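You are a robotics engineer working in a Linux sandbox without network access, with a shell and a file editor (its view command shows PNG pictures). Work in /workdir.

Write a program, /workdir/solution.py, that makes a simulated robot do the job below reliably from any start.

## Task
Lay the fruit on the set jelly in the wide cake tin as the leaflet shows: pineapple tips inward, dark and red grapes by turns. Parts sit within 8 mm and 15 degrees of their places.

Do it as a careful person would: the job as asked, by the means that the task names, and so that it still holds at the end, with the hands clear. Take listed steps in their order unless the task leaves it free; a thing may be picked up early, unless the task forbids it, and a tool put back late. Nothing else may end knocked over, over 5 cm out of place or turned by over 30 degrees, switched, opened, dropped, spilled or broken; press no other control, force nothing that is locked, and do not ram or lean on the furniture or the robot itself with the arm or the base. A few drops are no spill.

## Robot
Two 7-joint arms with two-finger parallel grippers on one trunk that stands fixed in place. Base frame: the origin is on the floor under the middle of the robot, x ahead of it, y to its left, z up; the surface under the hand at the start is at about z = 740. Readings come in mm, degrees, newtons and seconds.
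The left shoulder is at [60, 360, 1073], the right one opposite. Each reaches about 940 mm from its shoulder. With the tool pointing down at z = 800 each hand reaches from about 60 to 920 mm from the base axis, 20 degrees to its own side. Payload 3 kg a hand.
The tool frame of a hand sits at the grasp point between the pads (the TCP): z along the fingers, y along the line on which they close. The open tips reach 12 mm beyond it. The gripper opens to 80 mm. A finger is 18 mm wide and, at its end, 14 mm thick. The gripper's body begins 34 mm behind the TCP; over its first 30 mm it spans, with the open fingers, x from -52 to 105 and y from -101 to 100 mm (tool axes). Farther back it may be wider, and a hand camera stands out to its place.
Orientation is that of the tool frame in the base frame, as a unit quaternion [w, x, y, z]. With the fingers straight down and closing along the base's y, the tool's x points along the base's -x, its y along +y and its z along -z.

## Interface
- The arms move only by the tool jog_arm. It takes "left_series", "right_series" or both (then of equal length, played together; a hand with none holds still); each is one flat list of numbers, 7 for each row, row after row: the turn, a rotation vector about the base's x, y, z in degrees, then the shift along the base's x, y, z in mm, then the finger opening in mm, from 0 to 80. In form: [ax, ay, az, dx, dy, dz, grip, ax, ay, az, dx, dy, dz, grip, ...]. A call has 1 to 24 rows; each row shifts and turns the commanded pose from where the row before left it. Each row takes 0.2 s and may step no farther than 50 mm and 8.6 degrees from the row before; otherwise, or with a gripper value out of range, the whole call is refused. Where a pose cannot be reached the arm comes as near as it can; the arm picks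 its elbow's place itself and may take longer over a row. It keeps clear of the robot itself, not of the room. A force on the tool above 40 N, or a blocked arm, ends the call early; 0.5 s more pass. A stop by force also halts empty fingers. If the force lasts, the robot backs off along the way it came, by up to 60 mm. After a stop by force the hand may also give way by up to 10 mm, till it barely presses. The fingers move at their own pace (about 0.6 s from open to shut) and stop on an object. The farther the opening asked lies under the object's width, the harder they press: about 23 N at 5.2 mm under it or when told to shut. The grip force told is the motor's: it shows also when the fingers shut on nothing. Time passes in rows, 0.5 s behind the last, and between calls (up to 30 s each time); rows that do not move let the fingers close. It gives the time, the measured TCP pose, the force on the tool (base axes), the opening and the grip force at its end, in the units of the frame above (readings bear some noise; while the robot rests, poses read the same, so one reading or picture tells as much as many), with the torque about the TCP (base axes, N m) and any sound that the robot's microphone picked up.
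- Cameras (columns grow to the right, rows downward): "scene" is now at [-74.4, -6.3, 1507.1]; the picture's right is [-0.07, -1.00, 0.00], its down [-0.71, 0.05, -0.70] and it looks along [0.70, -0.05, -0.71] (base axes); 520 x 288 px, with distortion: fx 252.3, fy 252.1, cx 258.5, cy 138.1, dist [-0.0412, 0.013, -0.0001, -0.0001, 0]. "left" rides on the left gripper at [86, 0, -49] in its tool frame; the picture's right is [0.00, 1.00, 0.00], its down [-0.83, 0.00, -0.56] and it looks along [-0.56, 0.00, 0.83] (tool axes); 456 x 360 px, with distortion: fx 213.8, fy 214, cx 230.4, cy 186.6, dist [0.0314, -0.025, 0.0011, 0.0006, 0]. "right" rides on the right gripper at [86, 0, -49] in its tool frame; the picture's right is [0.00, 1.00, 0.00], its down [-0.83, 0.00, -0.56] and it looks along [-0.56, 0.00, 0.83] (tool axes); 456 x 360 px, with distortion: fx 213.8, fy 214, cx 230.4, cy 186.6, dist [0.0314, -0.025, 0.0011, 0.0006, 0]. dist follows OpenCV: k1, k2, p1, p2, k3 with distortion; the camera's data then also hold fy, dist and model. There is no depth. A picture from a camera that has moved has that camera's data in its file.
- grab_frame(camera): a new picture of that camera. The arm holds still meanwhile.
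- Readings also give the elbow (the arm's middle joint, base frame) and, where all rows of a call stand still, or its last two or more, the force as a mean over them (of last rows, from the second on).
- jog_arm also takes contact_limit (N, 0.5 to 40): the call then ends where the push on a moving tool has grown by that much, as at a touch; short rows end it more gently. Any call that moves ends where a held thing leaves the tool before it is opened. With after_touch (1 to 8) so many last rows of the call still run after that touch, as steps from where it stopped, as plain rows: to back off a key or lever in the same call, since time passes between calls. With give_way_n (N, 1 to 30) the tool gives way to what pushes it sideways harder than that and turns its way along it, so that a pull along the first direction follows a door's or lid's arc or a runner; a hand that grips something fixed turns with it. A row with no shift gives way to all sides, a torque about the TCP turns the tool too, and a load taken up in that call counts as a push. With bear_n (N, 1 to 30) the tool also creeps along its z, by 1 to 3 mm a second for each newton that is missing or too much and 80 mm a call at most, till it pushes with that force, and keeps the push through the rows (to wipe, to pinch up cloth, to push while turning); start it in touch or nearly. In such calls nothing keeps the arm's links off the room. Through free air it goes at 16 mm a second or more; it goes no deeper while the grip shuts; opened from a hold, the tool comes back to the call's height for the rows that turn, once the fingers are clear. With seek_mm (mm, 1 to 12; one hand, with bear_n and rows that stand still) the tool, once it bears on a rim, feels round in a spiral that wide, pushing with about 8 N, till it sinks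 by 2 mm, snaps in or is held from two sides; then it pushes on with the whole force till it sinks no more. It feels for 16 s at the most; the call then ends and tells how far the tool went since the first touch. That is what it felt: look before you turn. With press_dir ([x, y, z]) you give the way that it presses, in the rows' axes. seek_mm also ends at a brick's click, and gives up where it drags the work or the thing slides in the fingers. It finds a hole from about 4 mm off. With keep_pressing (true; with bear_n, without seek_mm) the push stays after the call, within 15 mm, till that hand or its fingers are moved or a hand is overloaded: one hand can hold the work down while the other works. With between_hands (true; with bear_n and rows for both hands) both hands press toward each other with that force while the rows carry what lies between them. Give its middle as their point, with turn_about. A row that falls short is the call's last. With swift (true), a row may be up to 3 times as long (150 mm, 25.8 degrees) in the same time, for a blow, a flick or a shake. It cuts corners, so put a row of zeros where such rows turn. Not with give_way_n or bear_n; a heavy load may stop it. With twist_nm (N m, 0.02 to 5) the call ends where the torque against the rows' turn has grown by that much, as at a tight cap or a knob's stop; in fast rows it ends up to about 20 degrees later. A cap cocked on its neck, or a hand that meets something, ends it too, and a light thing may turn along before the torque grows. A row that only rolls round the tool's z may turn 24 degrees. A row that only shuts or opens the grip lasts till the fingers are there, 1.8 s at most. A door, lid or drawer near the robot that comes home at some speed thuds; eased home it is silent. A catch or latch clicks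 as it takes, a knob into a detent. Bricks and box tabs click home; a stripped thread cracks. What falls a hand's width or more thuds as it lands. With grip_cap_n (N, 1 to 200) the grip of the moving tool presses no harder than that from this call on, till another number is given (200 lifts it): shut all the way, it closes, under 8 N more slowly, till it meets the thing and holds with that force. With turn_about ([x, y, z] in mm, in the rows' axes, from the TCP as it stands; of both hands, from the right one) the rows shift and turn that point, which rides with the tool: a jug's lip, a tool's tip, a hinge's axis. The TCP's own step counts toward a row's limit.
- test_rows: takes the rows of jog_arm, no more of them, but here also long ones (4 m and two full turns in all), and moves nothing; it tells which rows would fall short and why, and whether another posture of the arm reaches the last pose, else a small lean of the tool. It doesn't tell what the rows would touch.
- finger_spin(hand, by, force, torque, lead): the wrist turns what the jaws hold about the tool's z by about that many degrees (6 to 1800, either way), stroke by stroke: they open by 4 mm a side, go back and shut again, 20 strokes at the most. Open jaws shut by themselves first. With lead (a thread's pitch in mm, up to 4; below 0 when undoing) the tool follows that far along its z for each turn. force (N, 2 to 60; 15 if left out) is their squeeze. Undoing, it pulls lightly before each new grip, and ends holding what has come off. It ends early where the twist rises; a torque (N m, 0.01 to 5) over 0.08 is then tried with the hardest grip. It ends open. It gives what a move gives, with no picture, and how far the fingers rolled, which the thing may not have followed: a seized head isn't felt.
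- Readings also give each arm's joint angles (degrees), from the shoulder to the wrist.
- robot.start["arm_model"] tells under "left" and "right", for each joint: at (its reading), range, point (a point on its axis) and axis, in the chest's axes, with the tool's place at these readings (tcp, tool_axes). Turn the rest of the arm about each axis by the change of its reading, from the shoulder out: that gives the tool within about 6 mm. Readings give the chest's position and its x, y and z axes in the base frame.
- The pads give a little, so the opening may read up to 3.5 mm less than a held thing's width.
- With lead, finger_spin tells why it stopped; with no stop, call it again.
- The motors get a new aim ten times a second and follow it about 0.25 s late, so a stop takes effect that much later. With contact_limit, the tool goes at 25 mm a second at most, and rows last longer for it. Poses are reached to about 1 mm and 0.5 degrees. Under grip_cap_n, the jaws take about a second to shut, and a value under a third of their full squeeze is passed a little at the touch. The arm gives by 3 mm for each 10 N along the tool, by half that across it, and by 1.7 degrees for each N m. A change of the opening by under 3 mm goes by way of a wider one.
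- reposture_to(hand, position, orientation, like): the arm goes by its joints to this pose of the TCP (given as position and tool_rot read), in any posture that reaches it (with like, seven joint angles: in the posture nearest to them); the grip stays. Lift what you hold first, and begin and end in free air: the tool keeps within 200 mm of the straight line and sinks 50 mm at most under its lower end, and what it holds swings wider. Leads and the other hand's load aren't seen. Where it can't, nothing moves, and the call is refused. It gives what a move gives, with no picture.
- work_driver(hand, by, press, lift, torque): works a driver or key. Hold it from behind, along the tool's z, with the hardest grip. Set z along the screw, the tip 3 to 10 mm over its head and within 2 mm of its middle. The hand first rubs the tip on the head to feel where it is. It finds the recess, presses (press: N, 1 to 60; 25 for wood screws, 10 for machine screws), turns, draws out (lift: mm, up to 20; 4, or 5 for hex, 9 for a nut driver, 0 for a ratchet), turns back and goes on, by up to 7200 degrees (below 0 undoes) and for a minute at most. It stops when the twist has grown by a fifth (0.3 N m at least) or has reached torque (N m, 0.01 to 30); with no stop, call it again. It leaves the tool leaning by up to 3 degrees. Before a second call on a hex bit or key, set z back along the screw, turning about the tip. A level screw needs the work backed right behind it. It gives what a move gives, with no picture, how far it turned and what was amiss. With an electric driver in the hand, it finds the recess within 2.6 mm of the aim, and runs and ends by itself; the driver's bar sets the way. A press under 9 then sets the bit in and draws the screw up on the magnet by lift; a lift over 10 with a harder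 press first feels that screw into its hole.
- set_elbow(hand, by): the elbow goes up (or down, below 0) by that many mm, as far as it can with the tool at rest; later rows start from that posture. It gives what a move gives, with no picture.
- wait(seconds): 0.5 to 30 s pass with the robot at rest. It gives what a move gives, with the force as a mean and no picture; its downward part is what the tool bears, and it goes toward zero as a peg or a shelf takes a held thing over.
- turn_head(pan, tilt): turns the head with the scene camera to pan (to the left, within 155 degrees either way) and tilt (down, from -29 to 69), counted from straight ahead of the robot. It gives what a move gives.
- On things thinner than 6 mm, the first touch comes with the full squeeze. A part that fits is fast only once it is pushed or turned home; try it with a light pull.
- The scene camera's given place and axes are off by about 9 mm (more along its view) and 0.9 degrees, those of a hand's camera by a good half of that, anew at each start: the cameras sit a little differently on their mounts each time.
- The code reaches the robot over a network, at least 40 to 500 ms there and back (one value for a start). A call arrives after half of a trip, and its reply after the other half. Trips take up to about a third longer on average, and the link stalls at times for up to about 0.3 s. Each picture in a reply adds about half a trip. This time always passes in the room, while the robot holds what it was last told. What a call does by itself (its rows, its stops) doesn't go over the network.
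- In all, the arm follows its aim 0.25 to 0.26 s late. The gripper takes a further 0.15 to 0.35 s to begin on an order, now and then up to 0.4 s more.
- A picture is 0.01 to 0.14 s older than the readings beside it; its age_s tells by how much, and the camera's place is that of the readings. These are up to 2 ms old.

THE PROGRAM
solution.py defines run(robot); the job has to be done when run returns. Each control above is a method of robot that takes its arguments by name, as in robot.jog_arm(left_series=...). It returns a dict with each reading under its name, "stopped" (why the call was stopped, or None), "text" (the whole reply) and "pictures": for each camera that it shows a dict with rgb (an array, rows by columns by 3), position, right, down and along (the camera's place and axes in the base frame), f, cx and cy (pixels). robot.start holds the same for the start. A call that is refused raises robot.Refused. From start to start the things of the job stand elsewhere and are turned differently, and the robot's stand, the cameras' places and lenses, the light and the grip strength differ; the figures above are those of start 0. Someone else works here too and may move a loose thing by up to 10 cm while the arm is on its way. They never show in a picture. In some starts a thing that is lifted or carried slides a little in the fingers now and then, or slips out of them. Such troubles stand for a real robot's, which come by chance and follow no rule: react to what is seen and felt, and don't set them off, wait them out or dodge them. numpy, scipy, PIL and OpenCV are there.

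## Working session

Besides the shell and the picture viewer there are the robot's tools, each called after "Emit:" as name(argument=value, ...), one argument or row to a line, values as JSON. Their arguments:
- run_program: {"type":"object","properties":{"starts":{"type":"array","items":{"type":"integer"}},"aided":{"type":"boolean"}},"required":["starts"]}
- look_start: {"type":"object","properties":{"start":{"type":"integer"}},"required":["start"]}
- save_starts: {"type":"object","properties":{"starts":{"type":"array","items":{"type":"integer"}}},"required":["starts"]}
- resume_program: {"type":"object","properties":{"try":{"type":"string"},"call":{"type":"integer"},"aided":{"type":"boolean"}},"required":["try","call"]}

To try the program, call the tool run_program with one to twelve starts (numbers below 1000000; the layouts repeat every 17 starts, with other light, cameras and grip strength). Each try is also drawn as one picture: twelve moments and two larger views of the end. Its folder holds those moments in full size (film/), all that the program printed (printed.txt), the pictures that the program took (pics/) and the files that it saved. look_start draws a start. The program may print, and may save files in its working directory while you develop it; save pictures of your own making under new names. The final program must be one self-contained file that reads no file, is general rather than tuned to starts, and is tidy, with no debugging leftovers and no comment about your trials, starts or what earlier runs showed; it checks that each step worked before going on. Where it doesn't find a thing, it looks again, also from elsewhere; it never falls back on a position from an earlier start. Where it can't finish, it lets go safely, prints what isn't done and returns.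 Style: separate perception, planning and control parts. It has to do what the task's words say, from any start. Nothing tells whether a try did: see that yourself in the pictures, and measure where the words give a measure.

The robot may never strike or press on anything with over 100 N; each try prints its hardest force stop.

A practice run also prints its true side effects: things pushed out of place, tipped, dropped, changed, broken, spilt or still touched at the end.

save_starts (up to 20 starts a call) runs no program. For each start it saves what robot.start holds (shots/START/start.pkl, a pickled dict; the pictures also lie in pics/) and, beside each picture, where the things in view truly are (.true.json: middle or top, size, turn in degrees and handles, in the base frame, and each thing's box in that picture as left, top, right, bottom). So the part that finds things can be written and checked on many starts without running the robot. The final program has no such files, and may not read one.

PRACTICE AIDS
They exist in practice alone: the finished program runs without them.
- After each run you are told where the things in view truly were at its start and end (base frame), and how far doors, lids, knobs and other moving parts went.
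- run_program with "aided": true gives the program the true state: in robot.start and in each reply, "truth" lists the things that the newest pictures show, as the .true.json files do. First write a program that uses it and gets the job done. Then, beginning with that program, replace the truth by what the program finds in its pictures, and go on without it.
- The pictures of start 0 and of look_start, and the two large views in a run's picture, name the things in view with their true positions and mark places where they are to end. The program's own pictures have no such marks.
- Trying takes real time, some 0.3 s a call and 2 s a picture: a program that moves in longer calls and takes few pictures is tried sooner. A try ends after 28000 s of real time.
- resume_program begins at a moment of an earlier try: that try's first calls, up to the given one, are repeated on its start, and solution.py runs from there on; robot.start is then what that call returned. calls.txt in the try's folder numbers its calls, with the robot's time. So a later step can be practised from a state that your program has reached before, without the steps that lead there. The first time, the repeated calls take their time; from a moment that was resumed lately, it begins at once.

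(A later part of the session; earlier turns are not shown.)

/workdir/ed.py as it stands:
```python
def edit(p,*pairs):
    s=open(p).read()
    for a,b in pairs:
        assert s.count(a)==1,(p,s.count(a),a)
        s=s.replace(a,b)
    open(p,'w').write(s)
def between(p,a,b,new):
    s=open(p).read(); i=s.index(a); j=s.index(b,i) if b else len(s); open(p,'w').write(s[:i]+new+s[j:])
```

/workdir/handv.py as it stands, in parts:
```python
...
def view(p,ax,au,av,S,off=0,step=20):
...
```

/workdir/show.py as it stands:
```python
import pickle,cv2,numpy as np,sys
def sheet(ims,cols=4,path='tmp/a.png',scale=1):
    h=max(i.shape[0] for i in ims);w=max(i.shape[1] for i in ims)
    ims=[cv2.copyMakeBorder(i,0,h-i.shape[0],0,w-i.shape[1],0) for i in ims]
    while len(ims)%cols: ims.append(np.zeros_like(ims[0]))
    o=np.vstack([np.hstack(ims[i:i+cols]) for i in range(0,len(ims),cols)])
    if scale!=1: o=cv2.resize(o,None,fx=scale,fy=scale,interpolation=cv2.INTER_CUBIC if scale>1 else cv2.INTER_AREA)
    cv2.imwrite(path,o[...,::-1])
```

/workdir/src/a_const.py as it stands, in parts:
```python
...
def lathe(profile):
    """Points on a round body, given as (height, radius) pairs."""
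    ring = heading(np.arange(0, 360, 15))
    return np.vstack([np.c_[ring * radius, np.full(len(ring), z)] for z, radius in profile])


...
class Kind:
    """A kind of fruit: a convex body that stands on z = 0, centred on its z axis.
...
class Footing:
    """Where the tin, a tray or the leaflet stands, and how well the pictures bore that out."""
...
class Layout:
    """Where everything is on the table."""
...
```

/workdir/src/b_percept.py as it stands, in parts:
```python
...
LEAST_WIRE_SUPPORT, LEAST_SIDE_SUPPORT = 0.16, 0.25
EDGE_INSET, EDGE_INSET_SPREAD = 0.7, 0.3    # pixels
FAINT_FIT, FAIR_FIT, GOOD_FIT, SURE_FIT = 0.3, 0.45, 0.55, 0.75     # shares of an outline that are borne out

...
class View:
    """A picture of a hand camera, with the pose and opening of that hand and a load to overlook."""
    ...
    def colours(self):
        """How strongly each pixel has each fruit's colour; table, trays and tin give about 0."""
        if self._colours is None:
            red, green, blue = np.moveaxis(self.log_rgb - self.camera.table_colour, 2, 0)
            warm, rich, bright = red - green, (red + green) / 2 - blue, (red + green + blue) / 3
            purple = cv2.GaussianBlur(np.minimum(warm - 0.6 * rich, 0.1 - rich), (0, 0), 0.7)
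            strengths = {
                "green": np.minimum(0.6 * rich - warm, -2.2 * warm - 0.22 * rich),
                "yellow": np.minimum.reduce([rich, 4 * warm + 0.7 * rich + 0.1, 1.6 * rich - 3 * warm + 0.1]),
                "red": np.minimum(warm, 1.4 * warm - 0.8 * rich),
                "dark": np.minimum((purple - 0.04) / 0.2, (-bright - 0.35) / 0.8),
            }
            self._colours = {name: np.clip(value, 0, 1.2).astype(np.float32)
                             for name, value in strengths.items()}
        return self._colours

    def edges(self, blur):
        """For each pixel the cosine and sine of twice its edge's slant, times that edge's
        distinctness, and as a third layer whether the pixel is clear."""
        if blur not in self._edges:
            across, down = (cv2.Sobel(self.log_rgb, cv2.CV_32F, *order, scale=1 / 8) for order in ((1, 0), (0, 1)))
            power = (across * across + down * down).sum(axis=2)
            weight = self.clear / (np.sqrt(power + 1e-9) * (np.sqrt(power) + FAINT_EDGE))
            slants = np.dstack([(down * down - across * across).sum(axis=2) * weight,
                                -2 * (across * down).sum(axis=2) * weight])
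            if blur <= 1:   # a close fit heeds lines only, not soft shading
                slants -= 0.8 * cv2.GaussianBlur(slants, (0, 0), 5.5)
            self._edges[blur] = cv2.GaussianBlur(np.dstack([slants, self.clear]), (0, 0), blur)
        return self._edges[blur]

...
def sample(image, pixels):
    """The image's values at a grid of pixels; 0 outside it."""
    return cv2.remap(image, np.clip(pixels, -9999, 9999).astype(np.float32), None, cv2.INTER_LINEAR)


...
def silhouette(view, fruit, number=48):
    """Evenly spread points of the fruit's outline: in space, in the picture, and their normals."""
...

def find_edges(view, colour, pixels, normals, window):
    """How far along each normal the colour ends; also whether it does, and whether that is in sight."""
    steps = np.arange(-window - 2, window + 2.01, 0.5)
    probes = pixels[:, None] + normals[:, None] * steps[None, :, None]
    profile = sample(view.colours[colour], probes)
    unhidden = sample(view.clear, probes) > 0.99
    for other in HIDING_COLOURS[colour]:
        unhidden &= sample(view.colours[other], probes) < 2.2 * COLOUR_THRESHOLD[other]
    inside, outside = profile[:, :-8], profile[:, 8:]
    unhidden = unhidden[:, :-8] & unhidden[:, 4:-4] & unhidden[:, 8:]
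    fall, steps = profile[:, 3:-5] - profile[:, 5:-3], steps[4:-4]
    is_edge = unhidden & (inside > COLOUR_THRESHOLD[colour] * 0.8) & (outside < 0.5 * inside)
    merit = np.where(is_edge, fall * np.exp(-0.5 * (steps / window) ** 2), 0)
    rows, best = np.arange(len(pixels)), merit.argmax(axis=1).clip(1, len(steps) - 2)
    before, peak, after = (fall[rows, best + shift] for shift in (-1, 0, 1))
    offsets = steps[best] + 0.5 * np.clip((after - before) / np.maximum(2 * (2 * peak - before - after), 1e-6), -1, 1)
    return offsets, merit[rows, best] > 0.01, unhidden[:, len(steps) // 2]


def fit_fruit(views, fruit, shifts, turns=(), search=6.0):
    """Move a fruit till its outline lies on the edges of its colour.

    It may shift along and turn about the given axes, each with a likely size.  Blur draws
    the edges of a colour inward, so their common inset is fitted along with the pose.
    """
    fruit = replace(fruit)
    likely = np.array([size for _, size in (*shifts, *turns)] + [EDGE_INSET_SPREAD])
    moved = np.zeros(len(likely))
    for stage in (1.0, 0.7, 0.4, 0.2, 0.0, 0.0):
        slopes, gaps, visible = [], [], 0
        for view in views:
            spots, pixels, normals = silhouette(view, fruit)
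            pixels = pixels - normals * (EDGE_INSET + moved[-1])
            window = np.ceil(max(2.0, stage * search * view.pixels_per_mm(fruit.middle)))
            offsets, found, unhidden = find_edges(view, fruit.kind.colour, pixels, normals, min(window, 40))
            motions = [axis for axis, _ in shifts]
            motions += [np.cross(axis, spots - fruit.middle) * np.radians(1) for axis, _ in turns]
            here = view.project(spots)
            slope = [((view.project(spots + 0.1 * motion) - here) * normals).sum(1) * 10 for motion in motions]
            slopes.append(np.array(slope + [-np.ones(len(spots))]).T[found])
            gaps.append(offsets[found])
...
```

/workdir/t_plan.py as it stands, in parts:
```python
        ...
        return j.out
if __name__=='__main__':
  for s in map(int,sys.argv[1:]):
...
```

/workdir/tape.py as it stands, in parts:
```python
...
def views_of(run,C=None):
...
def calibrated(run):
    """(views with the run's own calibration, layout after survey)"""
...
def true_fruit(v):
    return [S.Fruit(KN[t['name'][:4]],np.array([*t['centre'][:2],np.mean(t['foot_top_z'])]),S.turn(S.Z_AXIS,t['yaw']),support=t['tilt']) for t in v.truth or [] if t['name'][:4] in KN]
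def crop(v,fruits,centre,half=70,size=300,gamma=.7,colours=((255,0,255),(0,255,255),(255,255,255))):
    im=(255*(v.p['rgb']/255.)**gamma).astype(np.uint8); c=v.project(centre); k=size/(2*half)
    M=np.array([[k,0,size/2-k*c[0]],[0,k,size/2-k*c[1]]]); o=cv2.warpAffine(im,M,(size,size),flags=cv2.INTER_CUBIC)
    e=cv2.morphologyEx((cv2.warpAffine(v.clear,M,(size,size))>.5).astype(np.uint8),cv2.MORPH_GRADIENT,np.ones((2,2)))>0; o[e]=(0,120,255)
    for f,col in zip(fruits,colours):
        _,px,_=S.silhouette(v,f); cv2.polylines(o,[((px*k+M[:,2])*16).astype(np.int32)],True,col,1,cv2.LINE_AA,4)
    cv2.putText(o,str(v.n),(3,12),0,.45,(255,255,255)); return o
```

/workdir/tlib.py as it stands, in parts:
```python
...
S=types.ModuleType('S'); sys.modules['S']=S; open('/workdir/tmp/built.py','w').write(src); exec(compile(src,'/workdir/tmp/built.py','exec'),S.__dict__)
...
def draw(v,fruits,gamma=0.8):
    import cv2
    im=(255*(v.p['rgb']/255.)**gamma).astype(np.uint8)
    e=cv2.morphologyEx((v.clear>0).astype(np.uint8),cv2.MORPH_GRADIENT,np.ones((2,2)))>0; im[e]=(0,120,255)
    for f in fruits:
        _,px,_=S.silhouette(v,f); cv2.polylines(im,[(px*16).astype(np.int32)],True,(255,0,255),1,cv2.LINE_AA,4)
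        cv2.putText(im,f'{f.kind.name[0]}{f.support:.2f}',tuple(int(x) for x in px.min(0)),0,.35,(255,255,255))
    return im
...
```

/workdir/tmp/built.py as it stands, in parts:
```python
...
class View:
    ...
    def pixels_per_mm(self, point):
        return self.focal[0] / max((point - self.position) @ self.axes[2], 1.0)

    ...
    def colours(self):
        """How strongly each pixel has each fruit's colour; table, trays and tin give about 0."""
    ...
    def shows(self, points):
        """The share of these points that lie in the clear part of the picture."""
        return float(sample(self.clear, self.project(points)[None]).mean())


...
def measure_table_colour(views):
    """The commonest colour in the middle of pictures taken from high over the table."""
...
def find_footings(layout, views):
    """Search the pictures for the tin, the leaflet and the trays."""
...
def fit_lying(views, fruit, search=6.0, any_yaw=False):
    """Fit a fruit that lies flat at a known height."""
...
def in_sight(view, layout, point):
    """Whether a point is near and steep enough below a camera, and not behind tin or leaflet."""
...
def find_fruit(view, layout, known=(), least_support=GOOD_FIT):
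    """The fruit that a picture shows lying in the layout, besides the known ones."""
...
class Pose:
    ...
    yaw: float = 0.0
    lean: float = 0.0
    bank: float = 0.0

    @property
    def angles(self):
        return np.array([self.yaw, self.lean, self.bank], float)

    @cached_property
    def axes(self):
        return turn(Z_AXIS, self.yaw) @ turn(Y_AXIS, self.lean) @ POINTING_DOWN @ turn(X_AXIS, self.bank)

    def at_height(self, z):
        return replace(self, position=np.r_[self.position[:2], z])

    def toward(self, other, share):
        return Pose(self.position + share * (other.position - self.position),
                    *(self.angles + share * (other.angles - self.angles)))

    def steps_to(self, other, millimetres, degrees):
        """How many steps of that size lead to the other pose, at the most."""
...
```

```bash
cd /workdir; cp -r runs/020_* keep/; grep -v "jog\|confirm" runs/020_start24/log.txt | awk '/move_one \[dark/{f=1} f' | cut -c1-220 | head -90
```

```text
[ 413   658.5] > move_one [dark[844.9, 378.1, 748.2] yaw 0 tilt 0 s0.82, dark[613.0, 283.7, 752.2] yaw 0 tilt 0 s0.61, dark[736.2, 236.2, 752.2] yaw 0 tilt 0 s0.73]
[ 415   658.5] < choose_move [Grip(left dark[613.0, 283.7, 752.2] yaw 0 tilt 0 s0.61 P[613.0, 283.7, 758.7] y-200 l0 b0 open 37.0 stop False), Release(Place([641.3, -12.6, 768.2] -90) P[641.3, -12.6, 782.7] y-190 l0 b-0 
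[ 415   658.5] > approach Grip(left dark[613.0, 283.7, 752.2] yaw 0 tilt 0 s0.61 P[613.0, 283.7, 758.7] y-200 l0 b0 open 37.0 stop False) [Place([641.3, -12.6, 768.2] -90), Place([703.7, 95.4, 768.2] 30), Place([578.9, 9
[ 419   665.3] < choose_move [Grip(left dark[612.8, 283.1, 752.2] yaw 0 tilt 0 s0.58 P[612.8, 283.1, 758.7] y-200 l0 b0 open 37.0 stop False), Release(Place([641.3, -12.6, 768.2] -90) P[641.3, -12.6, 782.7] y-190 l0 b-0 
[ 419   665.3] < approach [Grip(left dark[612.8, 283.1, 752.2] yaw 0 tilt 0 s0.58 P[612.8, 283.1, 758.7] y-200 l0 b0 open 37.0 stop False), Release(Place([641.3, -12.6, 768.2] -90) P[641.3, -12.6, 782.7] y-190 l0 b-0 ope
[ 419   665.3] > take Grip(left dark[612.8, 283.1, 752.2] yaw 0 tilt 0 s0.58 P[612.8, 283.1, 758.7] y-200 l0 b0 open 37.0 stop False)
[ 423   677.1] > deliver Release(Place([641.3, -12.6, 768.2] -90) P[641.3, -12.6, 782.7] y-190 l0 b-0 open 33.0) False
[ 425   679.6]    TRUTH dark grape half (643.0, -10.0, 824.0) -54.0 2
[ 425   679.6] > set_down Release(Place([641.3, -12.6, 768.2] -90) P[641.3, -12.6, 782.7] y-190 l0 b-0 open 33.0)
[ 428   685.4]    TRUTH dark grape half (641.0, -15.0, 777.0) -53.0 2
[ 428   685.4] > measure_slide View dark[641.1, -14.8, 776.2] yaw 10 tilt 0 s0.00
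[ 428   685.4] < measure_slide [-0.0, 0.0, 0.0]
[ 429   687.6] < set_down dark[641.1, -14.8, 776.2] yaw 10 tilt 0 s0.00
[ 431   689.1]    TRUTH dark grape half (642.0, -14.0, 776.0) -54.0 0
[ 431   689.1] ! deliver it is not sure how the dark grape half lies
[ 431   689.1] ! move_one it is not sure how the dark grape half lies
[ 431   689.1] > study [641.5, -14.8, 829.8]
[ 442   709.8] REVIEW 3 [641.5, -14.8, 764.2] tin Footing([641.3, 59.4] 0.0 s0.28) cpu 1.9
[ 442   709.8]       strawberry[638.7, 60.5, 775.2] yaw 6 tilt 0 s0.74
[ 442   709.8]       kiwi[703.1, 22.0, 762.2] yaw 60 tilt 0 s0.80
[ 442   709.8]       kiwi[580.1, 21.2, 762.2] yaw 60 tilt 0 s0.81
[ 442   709.8]       pineapple[678.3, -5.1, 763.7] yaw -59 tilt 0 s0.72
[ 442   709.8]       pineapple[604.5, -4.0, 763.7] yaw -120 tilt 0 s0.78
[ 442   709.8]       kiwi[639.3, -11.6, 762.2] yaw 40 tilt 0 s0.73
[ 442   709.8]       dark[643.4, -14.1, 774.6] yaw 26 tilt 108 s0.43
[ 442   709.8] > inspect_tin
[ 442   709.8] > find_tin
[ 453   732.8] < find_tin [View, View, View]
[ 453   732.8] REVIEW 3 [641.3, 59.4, 756.2] tin Footing([641.3, 59.4] 0.0 s0.28) cpu 3.4
[ 453   732.8]       strawberry[638.8, 60.4, 775.2] yaw 6 tilt 0 s0.74
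[ 453   732.8]       pineapple[677.7, 122.2, 763.7] yaw 60 tilt 0 s0.83
[ 453   732.8]       pineapple[569.3, 60.5, 763.7] yaw -178 tilt 0 s0.82
[ 453   732.8]       pineapple[715.3, 60.1, 763.7] yaw -0 tilt 0 s0.77
[ 453   732.8]       pineapple[604.1, 124.4, 763.7] yaw 120 tilt 0 s0.71
[ 453   732.8]       kiwi[640.1, 131.3, 762.2] yaw 0 tilt 0 s0.81
[ 453   732.8]       kiwi[703.3, 21.9, 762.2] yaw 60 tilt 0 s0.80
[ 453   732.8]       kiwi[580.3, 94.4, 762.2] yaw -10 tilt 0 s0.78
[ 453   732.8]       kiwi[580.2, 21.1, 762.2] yaw 60 tilt 0 s0.81
[ 453   732.8]       kiwi[703.1, 92.5, 762.2] yaw 80 tilt 0 s0.81
[ 453   732.8]       pineapple[677.8, -5.4, 763.7] yaw -58 tilt 0 s0.83
[ 453   732.8]       pineapple[604.6, -4.5, 763.7] yaw -119 tilt 0 s0.70
[ 453   732.8]       kiwi[639.2, -11.9, 762.2] yaw 40 tilt 0 s0.68
[ 453   732.8]       dark[642.0, -15.0, 775.9] yaw 5 tilt 86 s0.47
[ 453   732.8] > move_one [dark[642.0, -15.0, 775.9] yaw 5 tilt 86 s0.47]
[ 457   745.0] < choose_move [Grip(right dark[642.0, -15.0, 775.9] yaw 5 tilt 86 s0.47 P[642.0, -15.0, 789.0] y100 l-28 b0 open 37.0 stop True), Release(Place([641.3, -180.6, 744.2] -90 stopover) P[631.6, -172.3, 760.1] 
[ 457   745.0] > approach Grip(right dark[642.0, -15.0, 775.9] yaw 5 tilt 86 s0.47 P[642.0, -15.0, 789.0] y100 l-28 b0 open 37.0 stop True) [Place([641.3, -12.6, 768.2] -90), Place([703.7, 95.4, 768.2] 30), Place([578.9,
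[ 461   749.9] < choose_move [Grip(right dark[642.0, -15.0, 775.9] yaw 5 tilt 86 s0.47 P[642.0, -15.0, 789.0] y100 l-28 b0 open 37.0 stop True), Release(Place([641.3, -180.6, 744.2] -90 stopover) P[631.6, -172.3, 760.1] 
[ 461   749.9] < approach [Grip(right dark[642.0, -15.0, 775.9] yaw 5 tilt 86 s0.47 P[642.0, -15.0, 789.0] y100 l-28 b0 open 37.0 stop True), Release(Place([641.3, -180.6, 744.2] -90 stopover) P[631.6, -172.3, 760.1] y14
[ 461   749.9] > take Grip(right dark[642.0, -15.0, 775.9] yaw 5 tilt 86 s0.47 P[642.0, -15.0, 789.0] y100 l-28 b0 open 37.0 stop True)
[ 466   762.7] > deliver Release(Place([641.3, -180.6, 744.2] -90 stopover) P[631.6, -172.3, 760.1] y140 l50 b0 open 33.0) True
[ 467   766.0] > set_down Release(Place([641.3, -180.6, 744.2] -90 stopover) P[631.6, -172.3, 760.1] y140 l50 b0 open 33.0)
[ 470   774.9] < set_down dark[641.4, -179.9, 752.2] yaw 16 tilt 0 s0.00
[ 472   776.4]    TRUTH dark grape half (639.0, -178.0, 753.0) 67.0 100
[ 472   776.4] ! deliver it is not sure how the dark grape half lies
[ 472   776.4] ! move_one it is not sure how the dark grape half lies
[ 472   776.4] > study [631.1, -171.7, 830.9]
[ 481   788.7] REVIEW 3 [631.1, -171.7, 752.2] tin Footing([641.3, 59.4] 0.0 s0.28) cpu 0.4
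[ 481   788.7]       dark[639.9, -177.2, 754.2] yaw 41 tilt 101 s0.77
[ 481   788.7] > move_one [dark[639.9, -177.2, 754.2] yaw 41 tilt 101 s0.77]
[ 483   788.7] < choose_move [Grip(right dark[639.9, -177.2, 754.2] yaw 41 tilt 101 s0.77 P[639.9, -177.2, 764.5] y-45 l-28 b0 open 37.0 stop True), Release(Place([641.3, -180.6, 744.2] -90 stopover) P[649.1, -187.0, 760
[ 483   788.7] > approach Grip(right dark[639.9, -177.2, 754.2] yaw 41 tilt 101 s0.77 P[639.9, -177.2, 764.5] y-45 l-28 b0 open 37.0 stop True) [Place([641.3, -12.6, 768.2] -90), Place([703.7, 95.4, 768.2] 30), Place([57
[ 487   792.9] < choose_move [Grip(right dark[639.9, -177.2, 754.2] yaw 41 tilt 101 s0.77 P[639.9, -177.2, 764.5] y-45 l-28 b0 open 37.0 stop True), Release(Place([641.3, -180.6, 744.2] -90 stopover) P[649.1, -187.0, 760
[ 487   792.9] < approach [Grip(right dark[639.9, -177.2, 754.2] yaw 41 tilt 101 s0.77 P[639.9, -177.2, 764.5] y-45 l-28 b0 open 37.0 stop True), Release(Place([641.3, -180.6, 744.2] -90 stopover) P[649.1, -187.0, 760.1]
[ 487   792.9] > take Grip(right dark[639.9, -177.2, 754.2] yaw 41 tilt 101 s0.77 P[639.9, -177.2, 764.5] y-45 l-28 b0 open 37.0 stop True)
[ 491   805.1] > deliver Release(Place([641.3, -180.6, 744.2] -90 stopover) P[649.1, -187.0, 760.1] y-40 l50 b0 open 33.0) True
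[ 492   808.2] > set_down Release(Place([641.3, -180.6, 744.2] -90 stopover) P[649.1, -187.0, 760.1] y-40 l50 b0 open 33.0)
[ 494   815.7] < set_down dark[641.3, -178.7, 752.2] yaw 76 tilt 0 s0.00
[ 496   817.2]    TRUTH dark grape half (643.0, -180.0, 752.0) -14.0 0
[ 496   817.2] ! deliver it is not sure how the dark grape half lies
[ 496   817.2] ! move_one it is not sure how the dark grape half lies
[ 496   817.2] > study [650.2, -187.4, 829.5]
[ 505   829.5] REVIEW 3 [650.2, -187.4, 752.2] tin Footing([641.3, 59.4] 0.0 s0.28) cpu 0.4
[ 505   829.5]       dark[644.0, -179.6, 752.2] yaw 76 tilt 0 s0.64
[ 505   829.5] > move_one [dark[844.9, 378.1, 748.2] yaw 0 tilt 0 s0.82, dark[736.2, 236.2, 752.2] yaw 0 tilt 0 s0.73, dark[644.0, -179.6, 752.2] yaw 76 tilt 0 s0.64]
[ 507   829.5] < choose_move [Grip(right dark[644.0, -179.6, 752.2] yaw 76 tilt 0 s0.64 P[644.0, -179.6, 758.7] y200 l0 b0 open 37.0 stop False), Release(Place([641.3, -12.6, 768.2] -90) P[641.3, -12.6, 782.7] y190 l0 b-
[ 507   829.5] > approach Grip(right dark[644.0, -179.6, 752.2] yaw 76 tilt 0 s0.64 P[644.0, -179.6, 758.7] y200 l0 b0 open 37.0 stop False) [Place([641.3, -12.6, 768.2] -90), Place([703.7, 95.4, 768.2] 30), Place([578.9
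[ 511   832.1] < choose_move [Grip(right dark[644.0, -179.6, 752.2] yaw 76 tilt 0 s0.64 P[644.0, -179.6, 758.7] y200 l0 b0 open 37.0 stop False), Release(Place([641.3, -12.6, 768.2] -90) P[641.3, -12.6, 782.7] y190 l0 b-
[ 511   832.1] < approach [Grip(right dark[644.0, -179.6, 752.2] yaw 76 tilt 0 s0.64 P[644.0, -179.6, 758.7] y200 l0 b0 open 37.0 stop False), Release(Place([641.3, -12.6, 768.2] -90) P[641.3, -12.6, 782.7] y190 l0 b-0 o
[ 511   832.1] > take Grip(right dark[644.0, -179.6, 752.2] yaw 76 tilt 0 s0.64 P[644.0, -179.6, 758.7] y200 l0 b0 open 37.0 stop False)
[ 515   843.0] > deliver Release(Place([641.3, -12.6, 768.2] -90) P[641.3, -12.6, 782.7] y190 l0 b-0 open 33.0) False
[ 517   844.9]    TRUTH dark grape half (641.0, -14.0, 823.0) -24.0 2
[ 517   844.9] > set_down Release(Place([641.3, -12.6, 768.2] -90) P[641.3, -12.6, 782.7] y190 l0 b-0 open 33.0)
[ 519   849.2]    TRUTH dark grape half (642.0, -12.0, 777.0) -24.0 2
[ 519   849.2] > measure_slide View dark[642.6, -12.3, 776.2] yaw 66 tilt 0 s0.00
[ 519   849.2] < measure_slide [-0.0, -0.0, 0.0]
[ 520   851.5] < set_down dark[642.6, -12.3, 776.2] yaw 66 tilt 0 s0.00
[ 522   852.7]    TRUTH dark grape half (642.0, -12.0, 776.0) -24.0 0
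[ 522   852.7] ! deliver it is not sure how the dark grape half lies
[ 522   852.7] ! move_one it is not sure how the dark grape half lies
[ 522   852.7] > study [642.4, -11.8, 829.5]
```

```bash
cd /workdir; cat > t_dark.py <<'E'
from tape import *
import show,sys
ims=[]
for run in sys.argv[1:]:
    V,L=calibrated('keep/'+run); n=0
    for v in V:
        for f in true_fruit(v):
            if f.kind is S.DARK_GRAPE and abs(f.middle[2]-776)<.6 and n<8 and v.pixels_per_mm(f.middle)<1.7 and v.shows(f.points)>.9:
                n+=1; ims.append(crop(v,[],f.middle,half=36,size=180,gamma=.6))
                keep=v.p['rgb']; m=v.colours['dark']; v.p['rgb']=np.dstack([(m*255).clip(0,255),(v.colours['green']*255).clip(0,255),(m>.3)*120]).astype(np.uint8)
                ims.append(crop(v,[f],f.middle,half=36,size=180,gamma=1)); v.p['rgb']=keep
show.sheet(ims,8)
E
OMP_NUM_THREADS=1 python3 t_dark.py 020_start24 020_start13 020_start17
```

```text
(no output)
```

View /workdir/tmp/a.png

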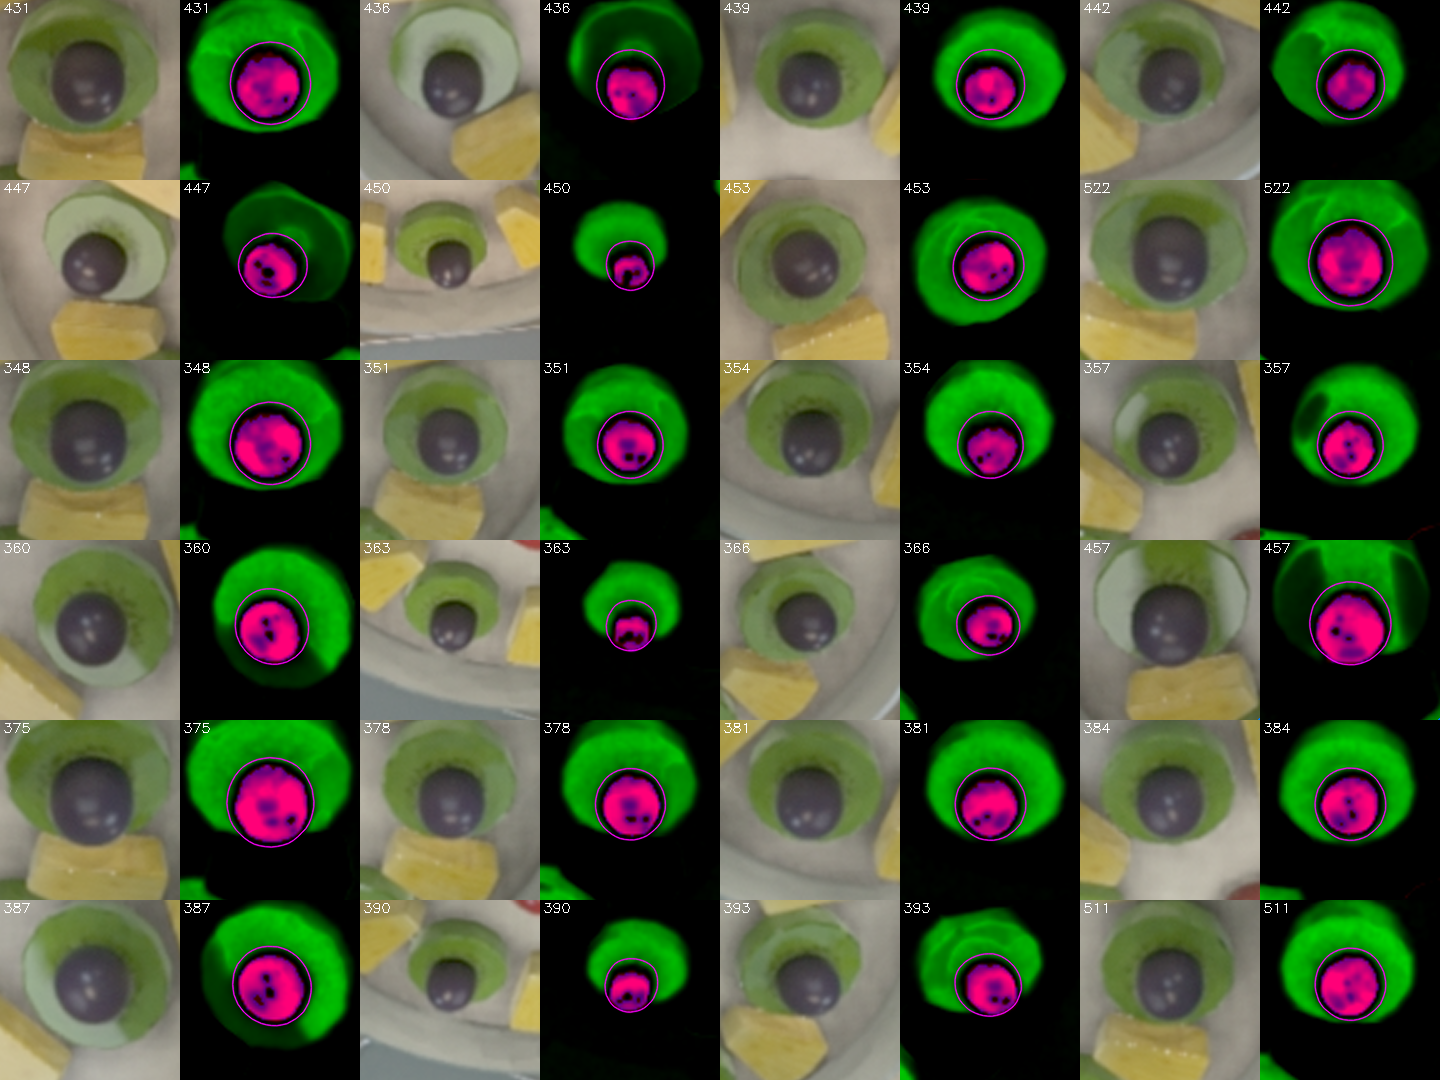

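```bash
cd /workdir; cat > bench.py <<'E'
from tape import *
import sys,collections,random
def cases(runs,per=14):
    out=collections.defaultdict(list)
    for run in runs:
        V,L=calibrated('keep/'+run); loc=collections.defaultdict(list)
        for v in V[18:]:
            tin=[t for t in v.truth or [] if t['name'][:4]=='wide']
            if tin: L.tin=S.Footing(np.array(tin[0]['centre'][:2]))
            for f in true_fruit(v):
                if f.support>1 or np.linalg.norm(f.middle-v.tool_position)<45 or v.shows(f.points)<.9 or not .85<v.pixels_per_mm(f.middle)<1.8 or v.opening<30 and 0: continue
                fl=round(f.foot-740)
                if fl not in (0,4,16,28) or not S.in_sight(v,L,f.middle): continue
                loc[f.kind.name[:6],fl].append((v,f))
        for k,c in loc.items():
            random.Random(0).shuffle(c); out[k]+=c[:per]
    return out
def report(C,only=None):
    rng=np.random.default_rng(0); bad=[]
    for k in sorted(C):
        if only and k[0][:3] not in only: continue
        R=[]
        for v,f in C[k]:
            g=S.replace(f,middle=f.middle+np.r_[rng.uniform(-2,2,2),0]); fit=S.fit_lying([v],g,5.)
            d=fit.middle-f.middle; u=(f.middle-v.position)[:2]; u/=np.linalg.norm(u)
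            R.append((fit.support,np.linalg.norm(d),d[:2]@u)); bad.append((fit.support,v,f,fit))
        R=np.array(R); print(k,len(R),'support p5/25/50',np.percentile(R[:,0],[5,25,50]).round(2),'err50/95',np.percentile(R[:,1],[50,95]).round(1),'away bias %.1f'%R[:,2].mean())
    return sorted(bad,key=lambda b:b[0])
RUNS=['020_start24','020_start13','020_start17']
if __name__=='__main__':
    bad=report(cases(RUNS),sys.argv[1:])
    import show; ims=[]
    for s,v,f,fit in bad[:32]:
        im=crop(v,[fit],f.middle,half=40,size=190,gamma=.6); cv2.putText(im,'%.2f'%s,(140,12),0,.45,(255,255,0)); ims.append(im)
    show.sheet(ims,8)
E
OMP_NUM_THREADS=1 python3 bench.py
```

```text
('dark g', 0) 31 support p5/25/50 [0.64 0.8  0.85] err50/95 [0.7 1.6] away bias 0.2
('dark g', 4) 17 support p5/25/50 [0.47 0.59 0.72] err50/95 [1.2 2.2] away bias 0.8
('dark g', 28) 42 support p5/25/50 [0.25 0.34 0.39] err50/95 [3.1 6.3] away bias 2.9
('kiwi r', 0) 16 support p5/25/50 [0.81 0.83 0.88] err50/95 [0.8 1.6] away bias -0.2
('kiwi r', 4) 29 support p5/25/50 [0.68 0.82 0.87] err50/95 [1.  2.2] away bias -0.4
('kiwi r', 16) 42 support p5/25/50 [0.65 0.77 0.84] err50/95 [1.  1.9] away bias -0.2
('pineap', 0) 24 support p5/25/50 [0.35 0.8  0.85] err50/95 [1.  2.1] away bias -0.6
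('pineap', 4) 27 support p5/25/50 [0.32 0.66 0.77] err50/95 [0.8 2.7] away bias 0.1
('pineap', 16) 42 support p5/25/50 [0.61 0.73 0.79] err50/95 [1.  2.5] away bias 0.3
('red gr', 0) 28 support p5/25/50 [0.78 0.94 0.95] err50/95 [0.7 1.5] away bias 0.5
('red gr', 4) 9 support p5/25/50 [0.81 0.88 0.92] err50/95 [0.9 1.6] away bias 0.4
('strawb', 0) 3 support p5/25/50 [0.8  0.82 0.84] err50/95 [0.6 2.5] away bias 0.7
('strawb', 16) 42 support p5/25/50 [0.83 0.86 0.87] err50/95 [2.  3.4] away bias 1.8
```

```bash
cd /workdir; cat > t_edge2.py <<'E'
from bench import *
import pickle
C=cases(RUNS); views={id(v):v for c in C.values() for v,f in c}.values()
def mk(dil,inset,power=1):
    def colours(self):
        if self._colours is None:
            red, green, blue = np.moveaxis(self.log_rgb - self.camera.table_colour, 2, 0)
            warm, rich, bright = red - green, (red + green) / 2 - blue, (red + green + blue) / 3
            purple = cv2.GaussianBlur(np.minimum(warm - 0.6 * rich, 0.1 - rich), (0, 0), 0.7)
            if dil: purple=cv2.dilate(purple,cv2.getStructuringElement(cv2.MORPH_ELLIPSE,(dil,dil)))
            st = {"green": np.minimum(0.6 * rich - warm, -2.2 * warm - 0.22 * rich),
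                "yellow": np.minimum.reduce([rich, 4 * warm + 0.7 * rich + 0.1, 1.6 * rich - 3 * warm + 0.1]),
                "red": np.minimum(warm, 1.4 * warm - 0.8 * rich),
                "dark": np.minimum((purple - 0.04) / 0.2, (-bright - 0.35) / 0.8)}
            self._colours = {n: np.clip(v, 0, 1.2).astype(np.float32) for n, v in st.items()}
            self.dim=(-np.exp(power*green) if power else -green).astype(np.float32)
        return self._colours
    S.View.colours=property(colours)
    for v in views: v._colours=None
    S.EDGE_INSET=inset
src=open('src/b_percept.py').read(); i=src.index('def find_edges'); j=src.index('def fit_fruit'); fe=src[i:j]
def edges(lum):
    t=fe
    if lum: t=t.replace("    fall, steps =","    if colour in ('dark','red'): profile=sample(view.dim,probes)\n    fall, steps =")
    exec(t,S.__dict__)
for dil,inset,lum,power in ((5,.7,0,1),(7,.7,0,1),(5,.7,1,1),(5,.3,1,1),(5,.3,1,0),(7,.3,1,1)):
    print('--',dil,inset,lum,power); mk(dil,inset,power); edges(lum); report(C,['dar','red','str'] if lum else ['dar'])
E
OMP_NUM_THREADS=1 python3 t_edge2.py
```

```text
-- 5 0.7 0 1
('dark g', 0) 31 support p5/25/50 [0.83 0.89 0.91] err50/95 [1.  2.4] away bias -1.0
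('dark g', 4) 17 support p5/25/50 [0.68 0.73 0.8 ] err50/95 [0.9 2. ] away bias 0.3
('dark g', 28) 42 support p5/25/50 [0.57 0.69 0.88] err50/95 [1.2 2.6] away bias 1.2
-- 7 0.7 0 1
('dark g', 0) 31 support p5/25/50 [0.76 0.85 0.91] err50/95 [1.3 2.3] away bias -1.1
('dark g', 4) 17 support p5/25/50 [0.68 0.73 0.81] err50/95 [0.9 1.7] away bias -0.2
('dark g', 28) 42 support p5/25/50 [0.65 0.8  0.86] err50/95 [0.9 2.1] away bias 0.8
-- 5 0.7 1 1
('dark g', 0) 31 support p5/25/50 [0.79 0.83 0.86] err50/95 [1.  1.8] away bias -0.8
('dark g', 4) 17 support p5/25/50 [0.74 0.83 0.88] err50/95 [0.8 1.5] away bias -0.2
('dark g', 28) 42 support p5/25/50 [0.69 0.8  0.86] err50/95 [0.7 1.3] away bias -0.0
('red gr', 0) 28 support p5/25/50 [0.73 0.81 0.83] err50/95 [0.6 1.5] away bias -0.3
('red gr', 4) 9 support p5/25/50 [0.83 0.85 0.85] err50/95 [1.5 2.7] away bias -1.3
('strawb', 0) 3 support p5/25/50 [0.83 0.84 0.84] err50/95 [0.5 2.3] away bias 0.7
('strawb', 16) 42 support p5/25/50 [0.85 0.88 0.9 ] err50/95 [1.6 2.9] away bias 1.6
-- 5 0.3 1 1
('dark g', 0) 31 support p5/25/50 [0.87 0.92 0.93] err50/95 [1.  1.7] away bias -0.7
('dark g', 4) 17 support p5/25/50 [0.78 0.85 0.92] err50/95 [0.7 1.4] away bias -0.2
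('dark g', 28) 42 support p5/25/50 [0.67 0.78 0.89] err50/95 [0.7 1.3] away bias -0.1
('red gr', 0) 28 support p5/25/50 [0.77 0.92 0.93] err50/95 [0.6 1.3] away bias -0.3
('red gr', 4) 9 support p5/25/50 [0.83 0.88 0.91] err50/95 [1.5 2.5] away bias -1.2
('strawb', 0) 3 support p5/25/50 [0.72 0.73 0.75] err50/95 [0.5 2.4] away bias 0.7
('strawb', 16) 42 support p5/25/50 [0.88 0.91 0.93] err50/95 [1.8 3. ] away bias 1.7
-- 5 0.3 1 0
('dark g', 0) 31 support p5/25/50 [0.87 0.94 0.95] err50/95 [0.9 1.5] away bias -0.6
('dark g', 4) 17 support p5/25/50 [0.74 0.81 0.9 ] err50/95 [0.8 1.1] away bias -0.1
('dark g', 28) 42 support p5/25/50 [0.62 0.78 0.9 ] err50/95 [0.7 1.2] away bias -0.2
('red gr', 0) 28 support p5/25/50 [0.79 0.95 0.96] err50/95 [0.5 1.2] away bias -0.1
('red gr', 4) 9 support p5/25/50 [0.87 0.89 0.94] err50/95 [1.3 2. ] away bias -0.9
('strawb', 0) 3 support p5/25/50 [0.6 0.6 0.6] err50/95 [0.5 2.4] away bias 0.6
('strawb', 16) 42 support p5/25/50 [0.87 0.89 0.91] err50/95 [1.8 3.1] away bias 1.7
-- 7 0.3 1 1
('dark g', 0) 31 support p5/25/50 [0.9  0.92 0.93] err50/95 [1.  1.7] away bias -0.7
('dark g', 4) 17 support p5/25/50 [0.78 0.91 0.94] err50/95 [0.7 1.5] away bias -0.3
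('dark g', 28) 42 support p5/25/50 [0.74 0.88 0.91] err50/95 [0.7 1.2] away bias -0.3
('red gr', 0) 28 support p5/25/50 [0.77 0.92 0.93] err50/95 [0.6 1.3] away bias -0.3
('red gr', 4) 9 support p5/25/50 [0.83 0.88 0.91] err50/95 [1.5 2.5] away bias -1.2
('strawb', 0) 3 support p5/25/50 [0.72 0.73 0.75] err50/95 [0.5 2.4] away bias 0.7
('strawb', 16) 42 support p5/25/50 [0.88 0.91 0.93] err50/95 [1.8 3. ] away bias 1.7
```

```bash
cd /workdir; python3 - <<'E'
from ed import *
p='src/b_percept.py'
edit(p,('''EDGE_INSET, EDGE_INSET_SPREAD = 0.7, 0.3    # pixels
''','''EDGE_INSET = {"green": 0.7, "yellow": 0.7, "red": 0.3, "dark": 0.3}     # pixels
EDGE_INSET_SPREAD = 0.3
'''),
('''            strengths = {
''','''            purple = cv2.dilate(purple, cv2.getStructuringElement(cv2.MORPH_ELLIPSE, (7, 7)))
            strengths = {
'''),
('''    def edges(self, blur):''','''    def contrast(self, colour):
        """The layer that falls most sharply at the outline of a fruit of that colour."""
        if colour in ("red", "dark"):
            return -np.exp(self.log_rgb[..., 1] - self.camera.table_colour[1])
        return self.colours[colour]

    def edges(self, blur):'''),
('''    profile = sample(view.colours[colour], probes)
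''','''    profile, contrast = sample(view.colours[colour], probes), sample(view.contrast(colour), probes)
'''),
('fall, steps = profile[:, 3:-5] - profile[:, 5:-3], steps[4:-4]','fall, steps = contrast[:, 3:-5] - contrast[:, 5:-3], steps[4:-4]'),
('(EDGE_INSET + moved[-1])','(EDGE_INSET[fruit.kind.colour] + moved[-1])'),
('''            return -np.exp(self.log_rgb[..., 1] - self.camera.table_colour[1])
''','''            return self._dimness
'''),
('''    def contrast(self, colour):''','''    @cached_property
    def _dimness(self):
        return -np.exp(self.log_rgb[..., 1] - self.camera.table_colour[1])

    def contrast(self, colour):'''))
E
cat > t_prof.py <<'E'
from bench import *
C=cases(RUNS,30)
for name in ('strawb','dark g','red gr','kiwi r'):
    R=[]
    for k in C:
        if k[0]==name:
            for v,f in C[k]:
                sp,px,n=S.silhouette(v,f); off,found,_=S.find_edges(v,f.kind.colour,px-n*S.EDGE_INSET[f.kind.colour],n,4)
                R+=[(z,o/v.pixels_per_mm(f.middle)) for z,o in zip(sp[found,2]-f.foot,off[found])]
    R=np.array(R); print(name,[(z,int(m.sum()),round(float(np.median(R[m,1])),1)) for z in range(0,40,2) if (m:=np.abs(R[:,0]-z)<1).sum()>15])
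E
OMP_NUM_THREADS=1 python3 t_prof.py;  grep -v "jog" runs/020_start21/log.txt | cut -c1-200 | head -30
```

```text
strawb [(0, 421, -1.0), (2, 41, -0.9), (4, 348, -0.9), (6, 60, -0.8), (8, 56, -0.4), (10, 62, -0.3), (12, 48, -0.3), (14, 203, -0.2), (16, 71, 0.2), (18, 38, 0.3), (20, 217, 0.4), (22, 67, 0.7), (24, 60, 1.0), (26, 96, 1.1), (28, 59, 1.3), (30, 65, 1.1), (32, 149, 1.0), (34, 45, 1.3), (36, 129, 0.9)]
dark g [(0, 1966, 0.6), (2, 196, 0.2), (4, 285, -0.2), (6, 1078, -0.3), (8, 294, -0.2), (10, 241, 0.0), (12, 1070, 0.1), (14, 289, 0.2)]
red gr [(0, 1032, 0.7), (2, 139, 0.4), (4, 137, 0.0), (6, 373, 0.0), (8, 156, 0.1), (10, 131, 0.3), (12, 447, 0.4), (14, 272, 0.5)]
kiwi r [(0, 2514, -0.5), (2, 123, -1.1), (4, 150, -0.4), (6, 123, -0.3), (8, 144, 0.1), (10, 150, 0.3), (12, 3137, -0.4)]
[   0     0.0] > survey
[  27    31.4] > calibrate right [View, View, View ..4]
[  71    99.9]    TRUTH cake leaflet (922.0, 170.0, 873.0) -89.0 0
[  74   103.6] ! calibrate the right camera could not be calibrated
[  74   103.6] ! survey the right camera could not be calibrated
[  74   103.6] > withdraw
[  76   111.6] END table 740.00 tin Footing([635.7, 158.3] 0.0 s0.19) pattern -90.00
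```

```bash
cd /workdir; python3 - <<'E'
from ed import *
between('src/a_const.py','GRAPE_PROFILE =','PINEAPPLE =','''GRAPE_PROFILE = [(0, 10.2), (3, 10.4), (6, 10.3), (9, 9.7), (12, 8.1), (14.5, 5.2), (16, 1.5)]
STRAWBERRY = Kind("strawberry", "red", lathe([(0, 14.0), (4, 16.4), (9, 17.6), (14, 17.3), (20, 15.8),
                                              (26, 13.2), (32, 9.3), (36, 5.5), (38, 2.5)]))
''')
E
cat > t_c21.py <<'E'
from tape import *
import show
V,C=views_of('keep/020_start21'); L=S.Layout()
for h in C: C[h].table_colour=S.measure_table_colour([v for v in V[:8] if v.side==h])
S.find_footings(L,V[:8]); print(L.tin,L.leaflet,L.trays)
W=[v for v in V if v.side=='right']; ims=[]
for v in W[:12]:
    F=S.find_fruit(v,L,least_support=.3); ims.append(draw(v,F))
show.sheet(ims,4)
E
OMP_NUM_THREADS=1 python3 t_c21.py
```

```text
Footing(middle=array([635.7, 158.3]), yaw=0.0, support=0.19478002996000943) Footing(middle=array([916.4, 172.3]), yaw=1.2000000000000002, support=0.23179341308689216) [Footing(middle=array([651.3, 412.3]), yaw=-0.24, support=0.30176958829798994), Footing(middle=array([ 656.6, -117. ]), yaw=0.16000000000000003, support=0.2476156236350901)]
```

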